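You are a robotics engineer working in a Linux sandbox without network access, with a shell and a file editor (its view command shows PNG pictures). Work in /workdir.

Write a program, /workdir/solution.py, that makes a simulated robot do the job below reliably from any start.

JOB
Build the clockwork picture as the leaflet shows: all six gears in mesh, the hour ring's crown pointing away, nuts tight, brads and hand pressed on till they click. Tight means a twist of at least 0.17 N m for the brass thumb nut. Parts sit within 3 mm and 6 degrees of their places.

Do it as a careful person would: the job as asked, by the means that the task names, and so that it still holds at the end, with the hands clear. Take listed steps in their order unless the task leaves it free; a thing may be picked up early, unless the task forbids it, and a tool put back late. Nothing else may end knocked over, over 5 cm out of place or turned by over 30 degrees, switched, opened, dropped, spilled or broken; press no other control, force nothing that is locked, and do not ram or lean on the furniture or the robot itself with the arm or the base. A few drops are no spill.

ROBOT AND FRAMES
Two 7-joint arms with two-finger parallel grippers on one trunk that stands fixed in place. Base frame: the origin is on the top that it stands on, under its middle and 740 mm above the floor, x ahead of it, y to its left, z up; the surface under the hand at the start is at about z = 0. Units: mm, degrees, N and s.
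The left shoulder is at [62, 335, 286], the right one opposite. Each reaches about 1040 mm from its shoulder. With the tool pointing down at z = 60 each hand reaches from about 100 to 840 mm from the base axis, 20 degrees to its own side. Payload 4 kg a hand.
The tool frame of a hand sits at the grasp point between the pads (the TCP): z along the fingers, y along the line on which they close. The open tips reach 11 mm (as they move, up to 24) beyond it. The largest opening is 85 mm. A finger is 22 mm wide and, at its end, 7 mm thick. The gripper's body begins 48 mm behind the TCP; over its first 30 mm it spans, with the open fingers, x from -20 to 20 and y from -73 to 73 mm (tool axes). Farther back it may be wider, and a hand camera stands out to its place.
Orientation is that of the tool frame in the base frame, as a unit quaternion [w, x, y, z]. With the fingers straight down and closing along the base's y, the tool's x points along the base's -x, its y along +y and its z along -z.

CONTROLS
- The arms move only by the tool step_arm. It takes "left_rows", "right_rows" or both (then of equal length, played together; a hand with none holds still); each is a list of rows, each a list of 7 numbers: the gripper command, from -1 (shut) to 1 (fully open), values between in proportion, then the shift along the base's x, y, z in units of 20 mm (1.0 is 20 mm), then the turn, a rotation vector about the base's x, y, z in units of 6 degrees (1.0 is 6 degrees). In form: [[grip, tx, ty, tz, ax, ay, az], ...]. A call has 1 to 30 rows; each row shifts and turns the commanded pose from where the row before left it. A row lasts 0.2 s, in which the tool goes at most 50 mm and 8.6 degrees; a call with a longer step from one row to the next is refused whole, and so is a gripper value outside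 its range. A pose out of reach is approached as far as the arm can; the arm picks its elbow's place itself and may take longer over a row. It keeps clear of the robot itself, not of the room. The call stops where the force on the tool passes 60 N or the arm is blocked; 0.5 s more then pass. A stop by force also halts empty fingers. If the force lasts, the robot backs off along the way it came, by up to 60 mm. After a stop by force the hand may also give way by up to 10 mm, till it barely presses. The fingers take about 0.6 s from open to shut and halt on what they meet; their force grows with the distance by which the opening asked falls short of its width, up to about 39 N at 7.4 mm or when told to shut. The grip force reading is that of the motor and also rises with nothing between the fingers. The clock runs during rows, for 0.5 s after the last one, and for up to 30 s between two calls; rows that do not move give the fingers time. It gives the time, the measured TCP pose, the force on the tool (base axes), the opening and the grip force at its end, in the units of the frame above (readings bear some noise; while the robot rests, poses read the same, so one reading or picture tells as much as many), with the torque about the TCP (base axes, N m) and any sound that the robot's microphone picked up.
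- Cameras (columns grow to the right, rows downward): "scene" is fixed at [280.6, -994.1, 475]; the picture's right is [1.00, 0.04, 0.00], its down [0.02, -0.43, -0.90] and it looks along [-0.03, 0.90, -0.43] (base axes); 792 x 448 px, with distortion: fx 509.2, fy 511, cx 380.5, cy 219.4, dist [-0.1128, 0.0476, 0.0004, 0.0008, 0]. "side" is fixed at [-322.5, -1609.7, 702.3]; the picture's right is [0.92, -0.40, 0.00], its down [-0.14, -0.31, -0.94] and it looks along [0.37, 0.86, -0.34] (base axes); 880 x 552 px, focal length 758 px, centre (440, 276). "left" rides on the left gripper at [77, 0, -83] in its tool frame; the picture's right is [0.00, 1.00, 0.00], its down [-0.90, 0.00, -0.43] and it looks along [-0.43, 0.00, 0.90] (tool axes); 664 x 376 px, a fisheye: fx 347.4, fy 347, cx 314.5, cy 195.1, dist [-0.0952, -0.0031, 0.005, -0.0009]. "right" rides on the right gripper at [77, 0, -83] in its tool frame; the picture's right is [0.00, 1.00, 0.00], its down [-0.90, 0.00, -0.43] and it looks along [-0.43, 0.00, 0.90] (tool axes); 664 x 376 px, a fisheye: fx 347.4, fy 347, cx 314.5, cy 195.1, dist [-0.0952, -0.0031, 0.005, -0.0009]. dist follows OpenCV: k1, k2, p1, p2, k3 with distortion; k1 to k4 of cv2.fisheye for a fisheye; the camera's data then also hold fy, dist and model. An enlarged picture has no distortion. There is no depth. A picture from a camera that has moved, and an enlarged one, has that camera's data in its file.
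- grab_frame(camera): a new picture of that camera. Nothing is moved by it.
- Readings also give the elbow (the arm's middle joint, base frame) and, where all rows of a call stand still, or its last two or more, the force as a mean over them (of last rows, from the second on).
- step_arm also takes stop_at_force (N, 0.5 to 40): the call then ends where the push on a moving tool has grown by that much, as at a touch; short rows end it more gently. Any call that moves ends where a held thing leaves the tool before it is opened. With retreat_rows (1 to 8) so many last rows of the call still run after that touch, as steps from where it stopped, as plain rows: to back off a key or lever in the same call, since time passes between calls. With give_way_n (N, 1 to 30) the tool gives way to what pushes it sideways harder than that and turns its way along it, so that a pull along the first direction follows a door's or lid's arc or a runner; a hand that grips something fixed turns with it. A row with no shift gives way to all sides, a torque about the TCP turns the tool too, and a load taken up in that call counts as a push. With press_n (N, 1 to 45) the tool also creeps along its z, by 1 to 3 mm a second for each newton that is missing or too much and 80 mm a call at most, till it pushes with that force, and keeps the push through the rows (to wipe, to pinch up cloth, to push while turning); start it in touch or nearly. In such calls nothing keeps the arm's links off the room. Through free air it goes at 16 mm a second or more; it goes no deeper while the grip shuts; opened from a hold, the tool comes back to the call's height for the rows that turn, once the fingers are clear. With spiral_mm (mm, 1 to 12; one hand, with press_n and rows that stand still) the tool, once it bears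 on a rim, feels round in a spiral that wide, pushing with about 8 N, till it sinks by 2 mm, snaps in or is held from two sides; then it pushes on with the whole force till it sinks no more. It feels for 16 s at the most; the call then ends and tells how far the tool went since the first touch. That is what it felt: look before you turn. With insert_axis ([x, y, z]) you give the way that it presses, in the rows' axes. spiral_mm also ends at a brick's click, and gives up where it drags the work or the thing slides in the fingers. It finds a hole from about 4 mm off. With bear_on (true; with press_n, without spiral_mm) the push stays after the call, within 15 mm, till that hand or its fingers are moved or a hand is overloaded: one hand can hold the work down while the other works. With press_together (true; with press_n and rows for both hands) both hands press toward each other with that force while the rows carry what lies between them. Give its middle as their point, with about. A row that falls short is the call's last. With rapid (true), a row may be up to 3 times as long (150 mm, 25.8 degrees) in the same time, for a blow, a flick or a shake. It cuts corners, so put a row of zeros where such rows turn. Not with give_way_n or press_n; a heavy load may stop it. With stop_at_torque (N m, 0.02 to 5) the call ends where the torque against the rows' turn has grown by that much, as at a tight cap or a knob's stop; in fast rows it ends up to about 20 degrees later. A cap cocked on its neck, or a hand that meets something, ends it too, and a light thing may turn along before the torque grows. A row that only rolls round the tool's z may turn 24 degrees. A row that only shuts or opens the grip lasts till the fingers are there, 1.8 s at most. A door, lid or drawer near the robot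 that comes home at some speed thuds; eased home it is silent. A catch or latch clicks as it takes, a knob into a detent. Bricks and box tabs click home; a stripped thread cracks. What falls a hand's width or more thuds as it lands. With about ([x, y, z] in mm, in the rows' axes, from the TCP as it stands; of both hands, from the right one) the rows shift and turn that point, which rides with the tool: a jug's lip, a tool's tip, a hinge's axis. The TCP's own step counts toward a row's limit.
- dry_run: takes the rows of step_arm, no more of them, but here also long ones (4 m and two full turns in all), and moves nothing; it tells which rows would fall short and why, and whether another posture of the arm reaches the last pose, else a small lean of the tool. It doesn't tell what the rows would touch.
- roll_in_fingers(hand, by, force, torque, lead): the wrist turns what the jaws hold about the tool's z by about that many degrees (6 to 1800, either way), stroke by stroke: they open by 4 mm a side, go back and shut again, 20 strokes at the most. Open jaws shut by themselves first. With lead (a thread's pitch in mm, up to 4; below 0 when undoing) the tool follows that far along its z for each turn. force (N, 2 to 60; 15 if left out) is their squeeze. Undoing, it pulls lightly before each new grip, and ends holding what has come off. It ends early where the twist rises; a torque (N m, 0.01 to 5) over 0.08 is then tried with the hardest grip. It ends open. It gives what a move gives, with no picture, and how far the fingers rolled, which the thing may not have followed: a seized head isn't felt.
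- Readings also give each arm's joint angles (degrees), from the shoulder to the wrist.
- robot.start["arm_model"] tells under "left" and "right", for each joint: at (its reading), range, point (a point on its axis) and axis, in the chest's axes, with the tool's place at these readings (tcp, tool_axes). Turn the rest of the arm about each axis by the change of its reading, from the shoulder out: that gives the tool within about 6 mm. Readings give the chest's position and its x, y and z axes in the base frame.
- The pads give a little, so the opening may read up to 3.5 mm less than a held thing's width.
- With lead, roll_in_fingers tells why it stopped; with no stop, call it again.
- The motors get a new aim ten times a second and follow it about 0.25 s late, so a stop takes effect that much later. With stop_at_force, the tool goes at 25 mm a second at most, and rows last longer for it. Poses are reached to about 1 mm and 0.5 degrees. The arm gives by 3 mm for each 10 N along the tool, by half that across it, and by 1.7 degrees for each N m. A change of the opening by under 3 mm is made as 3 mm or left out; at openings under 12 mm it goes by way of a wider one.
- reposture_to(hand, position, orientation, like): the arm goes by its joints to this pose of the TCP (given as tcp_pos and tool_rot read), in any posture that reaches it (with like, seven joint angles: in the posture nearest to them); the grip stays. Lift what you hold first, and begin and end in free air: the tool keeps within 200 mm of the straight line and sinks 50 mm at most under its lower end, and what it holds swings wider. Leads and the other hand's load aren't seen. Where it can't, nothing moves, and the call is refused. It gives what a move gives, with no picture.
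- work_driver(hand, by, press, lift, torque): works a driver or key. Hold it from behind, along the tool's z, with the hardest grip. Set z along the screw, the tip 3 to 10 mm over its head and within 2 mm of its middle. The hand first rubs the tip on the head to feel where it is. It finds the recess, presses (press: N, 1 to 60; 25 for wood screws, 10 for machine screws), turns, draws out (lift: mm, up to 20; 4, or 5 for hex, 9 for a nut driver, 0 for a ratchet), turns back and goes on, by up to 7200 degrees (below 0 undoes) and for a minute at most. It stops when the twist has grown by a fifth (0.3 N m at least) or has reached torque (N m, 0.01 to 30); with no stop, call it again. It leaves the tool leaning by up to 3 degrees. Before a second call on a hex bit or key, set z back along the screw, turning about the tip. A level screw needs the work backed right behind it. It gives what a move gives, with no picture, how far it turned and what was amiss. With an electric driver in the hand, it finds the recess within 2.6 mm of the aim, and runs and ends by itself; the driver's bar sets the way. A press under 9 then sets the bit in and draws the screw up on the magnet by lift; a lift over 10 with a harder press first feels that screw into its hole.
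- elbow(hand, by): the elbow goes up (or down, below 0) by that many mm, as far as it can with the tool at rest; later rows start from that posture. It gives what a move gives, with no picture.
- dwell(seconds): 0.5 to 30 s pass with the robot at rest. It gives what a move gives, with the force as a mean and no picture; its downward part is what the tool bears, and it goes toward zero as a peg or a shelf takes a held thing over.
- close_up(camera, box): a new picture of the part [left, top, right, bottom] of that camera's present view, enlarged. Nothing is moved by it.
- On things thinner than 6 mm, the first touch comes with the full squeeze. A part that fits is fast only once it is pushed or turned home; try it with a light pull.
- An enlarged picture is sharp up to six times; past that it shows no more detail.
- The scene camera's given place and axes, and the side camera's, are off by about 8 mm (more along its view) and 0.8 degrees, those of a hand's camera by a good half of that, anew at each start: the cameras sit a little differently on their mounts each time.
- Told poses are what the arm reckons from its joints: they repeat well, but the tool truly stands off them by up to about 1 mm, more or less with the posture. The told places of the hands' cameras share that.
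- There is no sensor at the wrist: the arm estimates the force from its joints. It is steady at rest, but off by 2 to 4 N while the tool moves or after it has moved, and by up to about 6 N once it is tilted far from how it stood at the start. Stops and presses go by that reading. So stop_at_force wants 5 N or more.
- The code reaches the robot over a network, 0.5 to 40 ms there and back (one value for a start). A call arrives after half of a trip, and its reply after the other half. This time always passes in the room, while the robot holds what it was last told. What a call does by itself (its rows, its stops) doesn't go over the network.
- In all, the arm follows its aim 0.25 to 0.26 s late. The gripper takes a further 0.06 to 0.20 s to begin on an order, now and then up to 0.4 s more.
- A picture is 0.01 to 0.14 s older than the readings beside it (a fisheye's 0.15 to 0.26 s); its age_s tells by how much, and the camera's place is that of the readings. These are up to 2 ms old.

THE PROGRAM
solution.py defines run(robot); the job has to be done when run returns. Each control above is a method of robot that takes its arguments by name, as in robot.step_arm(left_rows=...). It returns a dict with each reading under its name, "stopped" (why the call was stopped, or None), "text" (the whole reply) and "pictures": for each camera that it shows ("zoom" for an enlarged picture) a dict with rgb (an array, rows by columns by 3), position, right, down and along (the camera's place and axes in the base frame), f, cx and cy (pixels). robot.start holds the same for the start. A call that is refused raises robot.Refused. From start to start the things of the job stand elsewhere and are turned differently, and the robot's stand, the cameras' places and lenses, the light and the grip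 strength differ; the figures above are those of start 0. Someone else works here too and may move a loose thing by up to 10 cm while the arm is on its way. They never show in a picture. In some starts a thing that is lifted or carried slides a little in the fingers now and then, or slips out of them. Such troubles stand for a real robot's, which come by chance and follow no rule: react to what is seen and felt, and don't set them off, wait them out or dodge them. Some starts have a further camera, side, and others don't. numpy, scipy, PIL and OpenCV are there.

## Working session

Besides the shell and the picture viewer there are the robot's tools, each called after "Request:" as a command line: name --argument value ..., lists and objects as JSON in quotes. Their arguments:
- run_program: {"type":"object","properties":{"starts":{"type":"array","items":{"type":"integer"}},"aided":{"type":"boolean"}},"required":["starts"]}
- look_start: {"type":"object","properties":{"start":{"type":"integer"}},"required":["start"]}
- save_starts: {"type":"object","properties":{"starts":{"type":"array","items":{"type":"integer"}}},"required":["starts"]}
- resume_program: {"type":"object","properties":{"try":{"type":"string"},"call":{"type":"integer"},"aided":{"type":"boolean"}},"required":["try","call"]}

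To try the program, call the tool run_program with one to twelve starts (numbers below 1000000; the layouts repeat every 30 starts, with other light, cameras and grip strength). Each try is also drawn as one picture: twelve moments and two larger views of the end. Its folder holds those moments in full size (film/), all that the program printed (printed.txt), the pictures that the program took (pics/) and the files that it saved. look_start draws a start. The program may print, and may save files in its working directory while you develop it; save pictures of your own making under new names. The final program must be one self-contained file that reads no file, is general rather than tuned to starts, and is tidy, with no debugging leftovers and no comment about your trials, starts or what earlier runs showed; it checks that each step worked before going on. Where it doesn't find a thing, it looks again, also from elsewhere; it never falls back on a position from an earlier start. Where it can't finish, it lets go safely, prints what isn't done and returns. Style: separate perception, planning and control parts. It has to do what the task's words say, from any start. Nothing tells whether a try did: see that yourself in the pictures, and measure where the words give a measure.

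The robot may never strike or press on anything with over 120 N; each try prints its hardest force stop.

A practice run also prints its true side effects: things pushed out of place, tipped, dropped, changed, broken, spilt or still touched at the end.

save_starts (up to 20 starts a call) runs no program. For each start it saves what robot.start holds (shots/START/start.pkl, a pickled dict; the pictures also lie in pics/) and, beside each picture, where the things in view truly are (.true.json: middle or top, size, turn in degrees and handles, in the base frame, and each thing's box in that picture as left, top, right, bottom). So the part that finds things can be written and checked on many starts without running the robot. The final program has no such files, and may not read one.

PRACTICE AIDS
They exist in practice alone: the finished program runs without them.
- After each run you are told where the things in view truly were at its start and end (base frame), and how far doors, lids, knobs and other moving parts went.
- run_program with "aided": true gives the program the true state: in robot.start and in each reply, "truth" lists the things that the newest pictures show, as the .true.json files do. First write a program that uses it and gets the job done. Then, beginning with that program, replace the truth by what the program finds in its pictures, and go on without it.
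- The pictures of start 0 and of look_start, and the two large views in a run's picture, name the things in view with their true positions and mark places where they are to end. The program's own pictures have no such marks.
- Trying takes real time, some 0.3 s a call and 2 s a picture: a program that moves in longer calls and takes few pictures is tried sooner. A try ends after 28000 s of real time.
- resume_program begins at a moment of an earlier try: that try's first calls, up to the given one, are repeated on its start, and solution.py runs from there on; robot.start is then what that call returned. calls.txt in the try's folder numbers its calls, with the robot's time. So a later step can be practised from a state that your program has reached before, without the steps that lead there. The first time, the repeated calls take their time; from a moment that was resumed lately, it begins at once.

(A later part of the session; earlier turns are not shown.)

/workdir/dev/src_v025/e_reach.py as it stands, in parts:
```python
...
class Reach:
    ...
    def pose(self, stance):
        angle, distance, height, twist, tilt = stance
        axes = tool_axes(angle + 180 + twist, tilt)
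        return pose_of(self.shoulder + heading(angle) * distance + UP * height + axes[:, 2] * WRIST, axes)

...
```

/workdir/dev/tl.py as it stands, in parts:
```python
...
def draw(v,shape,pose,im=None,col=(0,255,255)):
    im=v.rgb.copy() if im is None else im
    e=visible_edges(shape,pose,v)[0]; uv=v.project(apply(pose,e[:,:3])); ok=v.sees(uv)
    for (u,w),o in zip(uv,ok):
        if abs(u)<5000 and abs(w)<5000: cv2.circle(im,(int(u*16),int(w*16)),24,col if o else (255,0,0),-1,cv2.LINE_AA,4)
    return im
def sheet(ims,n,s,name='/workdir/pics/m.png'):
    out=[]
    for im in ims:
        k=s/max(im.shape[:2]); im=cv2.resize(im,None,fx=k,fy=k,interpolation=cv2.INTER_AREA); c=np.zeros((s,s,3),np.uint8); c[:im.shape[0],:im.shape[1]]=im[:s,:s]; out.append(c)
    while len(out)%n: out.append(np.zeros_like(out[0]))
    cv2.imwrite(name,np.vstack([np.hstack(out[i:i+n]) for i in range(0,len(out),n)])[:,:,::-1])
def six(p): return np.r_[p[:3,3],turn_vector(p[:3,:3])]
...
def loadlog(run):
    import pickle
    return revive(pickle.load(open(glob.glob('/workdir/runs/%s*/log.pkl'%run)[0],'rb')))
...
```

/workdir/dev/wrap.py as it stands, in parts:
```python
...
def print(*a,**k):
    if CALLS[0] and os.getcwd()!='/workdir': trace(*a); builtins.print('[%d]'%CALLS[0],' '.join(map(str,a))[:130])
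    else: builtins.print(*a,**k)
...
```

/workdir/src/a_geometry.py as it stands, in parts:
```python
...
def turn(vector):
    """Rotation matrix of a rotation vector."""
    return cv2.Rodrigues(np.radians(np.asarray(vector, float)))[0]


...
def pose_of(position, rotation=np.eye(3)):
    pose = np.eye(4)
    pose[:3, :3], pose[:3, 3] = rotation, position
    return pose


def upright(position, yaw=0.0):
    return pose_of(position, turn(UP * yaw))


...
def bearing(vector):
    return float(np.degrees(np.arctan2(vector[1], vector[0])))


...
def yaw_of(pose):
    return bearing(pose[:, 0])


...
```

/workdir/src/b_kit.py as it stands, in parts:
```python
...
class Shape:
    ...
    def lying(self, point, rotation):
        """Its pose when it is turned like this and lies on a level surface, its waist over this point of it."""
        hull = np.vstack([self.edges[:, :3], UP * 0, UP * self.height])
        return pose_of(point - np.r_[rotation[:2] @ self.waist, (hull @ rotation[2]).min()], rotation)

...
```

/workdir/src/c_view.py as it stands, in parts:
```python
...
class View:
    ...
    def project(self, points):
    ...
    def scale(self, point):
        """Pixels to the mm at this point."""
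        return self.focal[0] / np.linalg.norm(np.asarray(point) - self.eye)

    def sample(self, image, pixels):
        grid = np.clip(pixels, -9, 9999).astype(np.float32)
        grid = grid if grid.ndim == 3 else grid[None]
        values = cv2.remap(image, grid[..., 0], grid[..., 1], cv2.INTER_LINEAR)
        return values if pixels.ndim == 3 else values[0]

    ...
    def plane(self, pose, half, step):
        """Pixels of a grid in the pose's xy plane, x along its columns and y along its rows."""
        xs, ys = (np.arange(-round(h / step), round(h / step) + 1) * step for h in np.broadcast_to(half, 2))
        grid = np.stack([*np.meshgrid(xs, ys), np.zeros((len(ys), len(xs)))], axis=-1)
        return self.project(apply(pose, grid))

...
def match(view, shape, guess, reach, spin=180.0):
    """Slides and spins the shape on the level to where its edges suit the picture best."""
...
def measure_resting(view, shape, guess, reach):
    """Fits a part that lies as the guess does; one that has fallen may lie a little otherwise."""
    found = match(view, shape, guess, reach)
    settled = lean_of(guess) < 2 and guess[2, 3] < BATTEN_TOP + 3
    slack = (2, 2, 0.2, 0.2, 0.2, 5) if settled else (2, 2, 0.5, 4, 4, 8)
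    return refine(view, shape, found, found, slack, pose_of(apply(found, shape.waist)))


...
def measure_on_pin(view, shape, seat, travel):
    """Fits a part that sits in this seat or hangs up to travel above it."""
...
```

```bash
cd /workdir; cat > dev/t8.py <<'E'
exec(open('dev/tl.py').read())
def trace(*a): pass
ims=[]
for run in sys.argv[1:]:
    for e in loadlog(run):
        if e[0]=='seat' and e[2]=='clock hand':
            kind,v,name,guess,tool,old,call=e
            f=measure_on_pin(v,HAND,guess,6); print(run,call,round(yaw_of(guess),1),round(yaw_of(f.pose),1),f.quality,f.extent,tool[:3,3]-guess[:3,3],round(bearing(tool[:,1])-90))
            ims.append(draw(v,HAND,f.pose))
sheet(ims,5,320)
E
python dev/t8.py 025_start4 025_start5 025_start7 025_start8 025_start9
```

```text
025_start4 473 -0.6 -2.7 0.9761904761904762 0.3504273504273504 [ 0.52 -0.97 50.  ] 19
025_start4 475 14.6 7.0 0.9523809523809523 0.3418803418803419 [ 0.52 -0.98 50.  ] 19
025_start4 477 13.8 12.6 0.9302325581395349 0.3418803418803419 [ 0.59 -0.96 50.  ] 19
025_start4 479 14.0 16.4 0.9523809523809523 0.3418803418803419 [ 0.59 -0.95 50.  ] 19
025_start4 481 17.1 16.1 0.9302325581395349 0.3418803418803419 [ 0.56 -0.97 50.  ] 19
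025_start4 483 21.8 20.8 0.9302325581395349 0.3418803418803419 [ 0.6  -0.95 50.  ] 19
025_start4 485 52.5 48.9 0.9523809523809523 0.3389830508474576 [ 0.58 -0.97 50.  ] 19
025_start4 487 47.4 52.6 0.9772727272727273 0.3644067796610169 [ 0.59 -0.96 50.  ] 19
025_start5 531 -0.6 -3.1 0.8 0.628099173553719 [ 1.12  1.87 50.4 ] -198
025_start5 533 109.3 109.8 0.8360655737704918 0.425 [ 1.19  1.91 50.4 ] -198
025_start7 528 -0.3 1.0 0.875 0.3017241379310345 [ 1.15  0.44 50.3 ] -19
025_start7 530 -3.9 -5.1 0.9512195121951219 0.3333333333333333 [ 1.15  0.49 50.3 ] -19
025_start7 532 -65.4 -61.7 0.9047619047619048 0.3220338983050847 [ 1.08  0.55 50.3 ] -19
025_start7 534 -60.6 -65.6 0.8541666666666666 0.3445378151260504 [ 1.08  0.51 50.3 ] -19
025_start7 536 -54.5 -55.7 0.9047619047619048 0.3220338983050847 [ 1.09  0.53 50.3 ] -19
025_start7 538 -55.6 -53.5 0.925 0.3162393162393162 [ 1.08  0.54 50.3 ] -19
025_start7 540 -65.3 -59.3 0.9047619047619048 0.3220338983050847 [ 1.09  0.51 50.3 ] -19
025_start7 542 -65.8 -64.9 0.9302325581395349 0.33613445378151263 [ 1.1   0.43 50.3 ] -19
025_start8 465 -0.0 -0.2 0.8526315789473684 0.6694214876033058 [ 1.24  0.85 50.5 ] -160
025_start8 467 -112.4 -112.0 0.7758620689655172 0.38461538461538464 [ 1.29  0.84 50.5 ] -160
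025_start8 469 -112.0 -111.9 0.7966101694915254 0.4017094017094017 [ 1.32  0.78 50.5 ] -160
025_start8 471 -112.4 -112.2 0.7627118644067796 0.3813559322033898 [ 1.3   0.75 50.5 ] -160
025_start8 473 -112.0 -112.1 0.7543859649122807 0.36752136752136755 [ 1.29  0.72 50.5 ] -160
025_start8 475 -113.1 -112.9 0.7931034482758621 0.3898305084745763 [ 1.29  0.75 50.5 ] -160
025_start8 477 -112.3 -112.0 0.7966101694915254 0.4017094017094017 [ 1.3   0.76 50.5 ] -160
025_start8 479 -113.0 -113.9 0.8214285714285714 0.3898305084745763 [ 1.29  0.73 50.5 ] -160
025_start9 454 -0.2 0.3 0.7692307692307693 0.5833333333333334 [ 0.77  1.31 50.2 ] -171
```

View /workdir/pics/m.png

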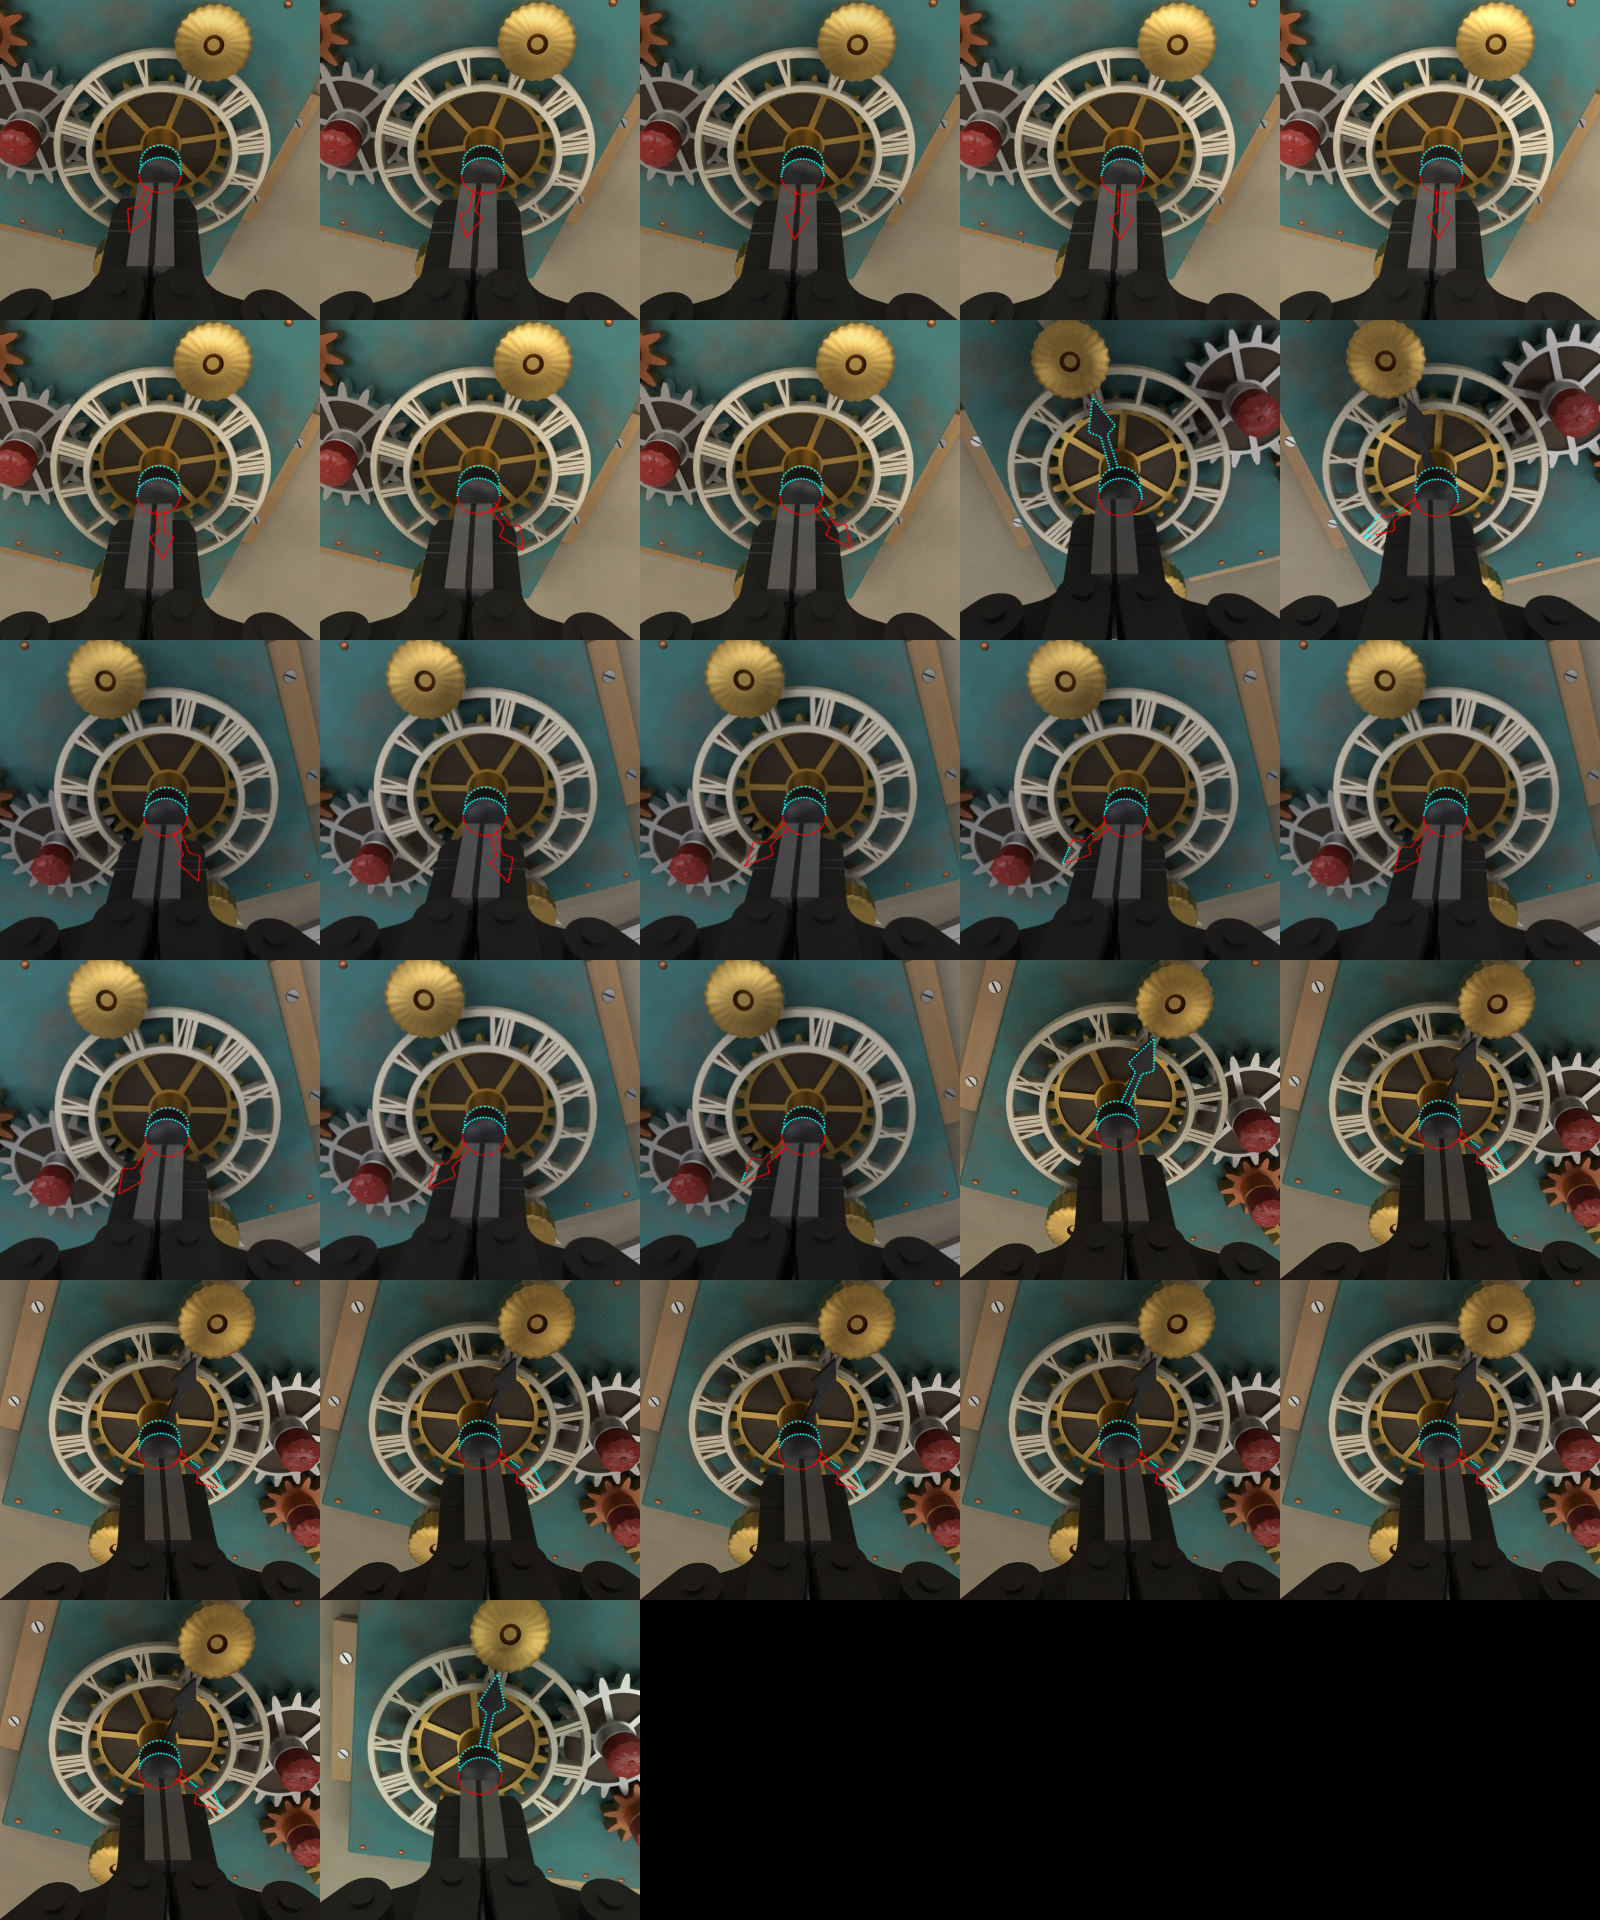

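```bash
cd /workdir; grep -h "medium brass\|thumb nut\|enamel" runs/027_start4/trace.txt | cut -c1-220 | head -12; cat > dev/t9.py <<'E'
exec(open('dev/tl.py').read())
items=[(e[1],e[2],e[3]) for e in loadlog('027_start4') if e[0]=='fallen' and e[2] in('g4','brad','nut')]
items+=[(e[1],e[2],e[3][:3,3]) for e in loadlog('026_start4') if e[0]=='fallen' and e[2]=='enamel brad']
ims=[]
for v,s,p in items:
    c=v.project(p+UP*8); k=int((30 if s=='g4' else 16)*v.scale(p)); im=np.pad(v.rgb,((k,k),(k,k),(0,0))); u,w=np.clip(c,0,v.rgb.shape[1::-1]).astype(int); ims.append(im[w:w+2*k,u:u+2*k]); print(s,p,v.eye,v.scale(p))
sheet(ims,5,300)
E
python dev/t9.py
```

```text
[356] {'name': 'medium brass gear', 'centre': [397.0, -487.0, 7.0], 'size': [47.0, 46.0, 14.0], 'yaw': 96.0, 'tilt': 180, 'foot_top_z': [0.0, 14.0]}
[356] {'name': 'enamel brad', 'centre': [290.0, -400.0, 8.0], 'size': [16.0, 16.0, 11.0], 'yaw': 154.0, 'tilt': 90, 'foot_top_z': [-2.0, 19.0]}
[356] {'name': 'enamel brad', 'centre': [168.0, -49.0, 6.0], 'size': [16.0, 16.0, 11.0], 'yaw': -38.0, 'tilt': 0, 'foot_top_z': [0.0, 11.0]}
[356] {'name': 'enamel brad', 'centre': [479.0, -314.0, 6.0], 'size': [16.0, 16.0, 11.0], 'yaw': -48.0, 'tilt': 0, 'foot_top_z': [0.0, 11.0]}
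[356] {'name': 'enamel brad', 'centre': [447.0, 310.0, 8.0], 'size': [16.0, 16.0, 11.0], 'yaw': 86.0, 'tilt': 90, 'foot_top_z': [-3.0, 19.0]}
[356] {'name': 'enamel brad', 'centre': [154.0, -261.0, 8.0], 'size': [16.0, 16.0, 11.0], 'yaw': -93.0, 'tilt': 90, 'foot_top_z': [-1.0, 18.0]}
[356] {'name': 'brass thumb nut', 'centre': [316.0, -464.0, 13.0], 'size': [25.0, 25.0, 14.0], 'yaw': -28.0, 'tilt': 90, 'foot_top_z': [-2.0, 27.0]}
[356] {'name': 'brass thumb nut', 'centre': [385.0, -310.0, 13.0], 'size': [25.0, 25.0, 14.0], 'yaw': 147.0, 'tilt': 90, 'foot_top_z': [-4.0, 29.0]}
g4 [ 397. -487.    0.] [ 461.   -515.26  281.72] 5.733564482198679
g4 [ 397. -487.    0.] [ 365.58 -532.6   220.62] 5.637464834618069
g4 [ 397. -487.    0.] [ 410.95 -434.26  221.02] 5.71672604306916
brad [ 154. -261.    0.] [ 328.09 -133.65  280.72] 5.838759228229267
brad [ 154. -261.    0.] [ 270.4  -214.37  221.52] 3.197868629246394
brad [ 154. -261.    0.] [ 234.84 -165.31  221.52] 3.281195406826816
nut [ 316. -464.    0.] [ 378.25 -496.81  280.52] 5.716325632286098
nut [ 316. -464.    0.] [ 283.47 -507.58  220.12] 5.650676204203959
nut [ 316. -464.    0.] [ 333.31 -412.    219.91] 5.702415710545154
enamel brad [ 479. -314.    0.] [ 471.83 -312.56  201.  ] 7.2230940831477595
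enamel brad [ 479. -314.    0.] [ 476.95 -205.93  200.42] 7.252117841812985
enamel brad [ 290. -400.    0.] [ 285.5  -399.49  201.32] 7.3360433913627405
enamel brad [ 290. -400.    0.] [ 318.51 -298.84  200.22] 7.286450526164149
enamel brad [447. 310.   0.] [454.74 322.83 216.32] 7.102703597550798
enamel brad [447. 310.   0.] [454.49 216.44 216.71] 7.572629764118448
```

View /workdir/pics/m.png

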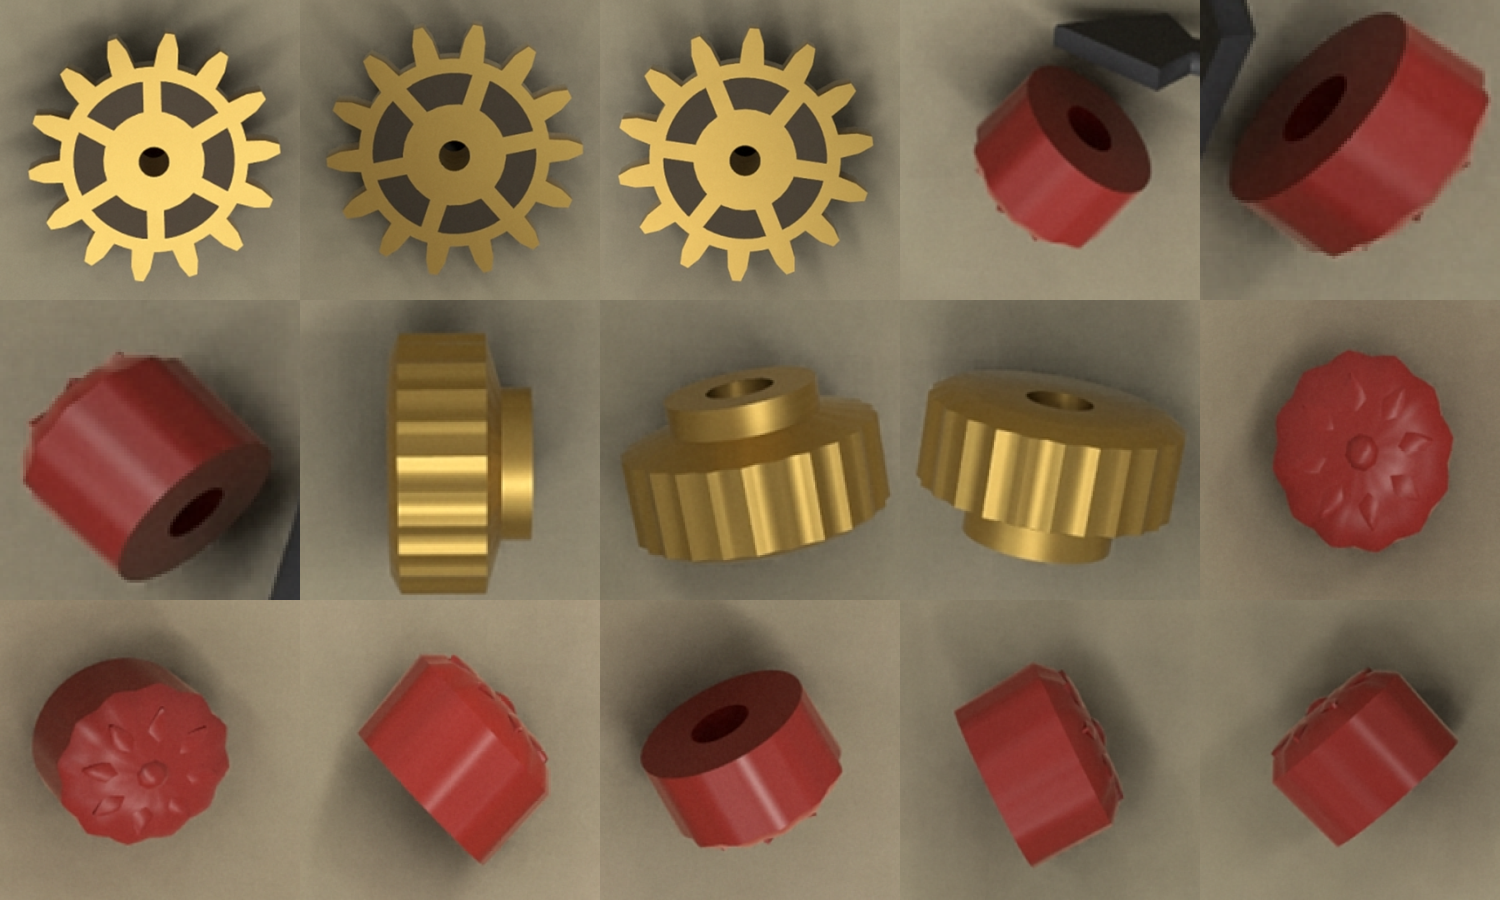

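```bash
cd /workdir; cat > dev/t10.py <<'E'
exec(open('dev/tl.py').read())
def trace(*a): print(*a)
items=[(e[1],e[2],e[3]) for e in loadlog('027_start4') if e[0]=='fallen' and e[2] in('g4',)]
ims=[]
for v,s,p in items:
    s=GEARS[3]; g=s.lying(p,turn([0,180,0])); m=match(v,s,g,15); f=measure_resting(v,s,g,15); print(six(g),six(m),f.quality,six(f.pose))
    ims+=[draw(v,s,m)]
sheet(ims,3,500)
E
python dev/t10.py
```

```text
[ 397. -487.   14.    0.  180.    0.] [ 395.96 -487.     14.      8.65  179.79   -0.  ] 0.4077669902912621 [ 396.16 -486.76   13.98   -9.01 -177.17   -0.08]
[ 397. -487.   14.    0.  180.    0.] [ 395.96 -487.     14.      8.65  179.79   -0.  ] 0.39195979899497485 [ 395.81 -487.     13.99    9.39  177.77    3.25]
[ 397. -487.   14.    0.  180.    0.] [ 395.96 -487.     14.      8.65  179.79   -0.  ] 0.30612244897959184 [ 395.98 -486.93   14.19   -8.7  -178.58    5.24]
```

View /workdir/pics/m.png

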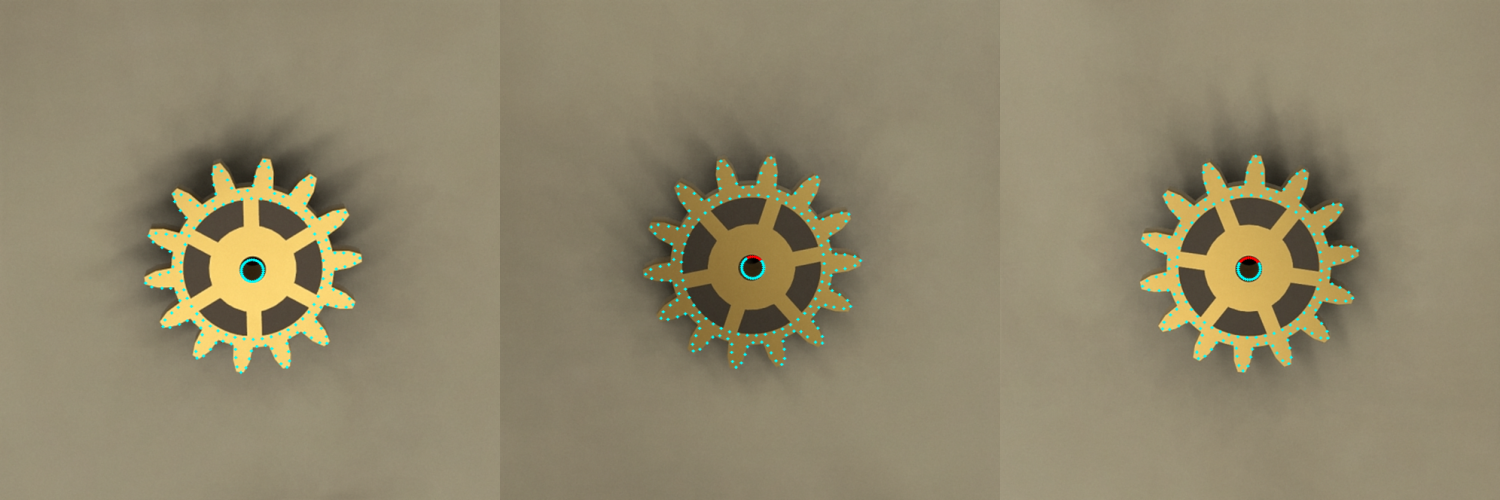

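```bash
cd /workdir; cat > dev/t10.py <<'E'
exec(open('dev/tl.py').read())
def trace(*a): print(*a)
items=[(e[1],e[2],e[3]) for e in loadlog('027_start4') if e[0]=='fallen' and e[2] in('g4',)]
ims=[]
def rect(v,pose,cx,half,step=0.02):
    px=v.plane(pose@pose_of([cx,0,0]),half,step); im=v.sample(v.rgb,px).copy(); n=im.shape[0]//2
    for k in range(-int(half),int(half)+1):
        c=n+int(k/step); im[c,::6]=(0,255,255) if k%5==0 else (0,120,255); im[::6,c]=(0,255,255) if k%5==0 else (0,120,255)
    return im
v,s,p=items[0]; s=GEARS[3]; m=match(v,s,s.lying(p,turn([0,180,0])),15)
ims+=[rect(v,m,20,6),rect(v,m@upright([0,0,0],180),20,6),rect(v,m,5,6)]
e=[e for e in loadlog('025_start4') if e[0]=='lies' and e[2]==s.name][-1]
m=e[5]@pose_of([0,0,5.9])
ims+=[rect(e[1],m@upright([0,0,0],k*360/14),20,6) for k in (0,4,7)]
sheet(ims,3,480)
E
python dev/t10.py
```

```text
(no output)
```

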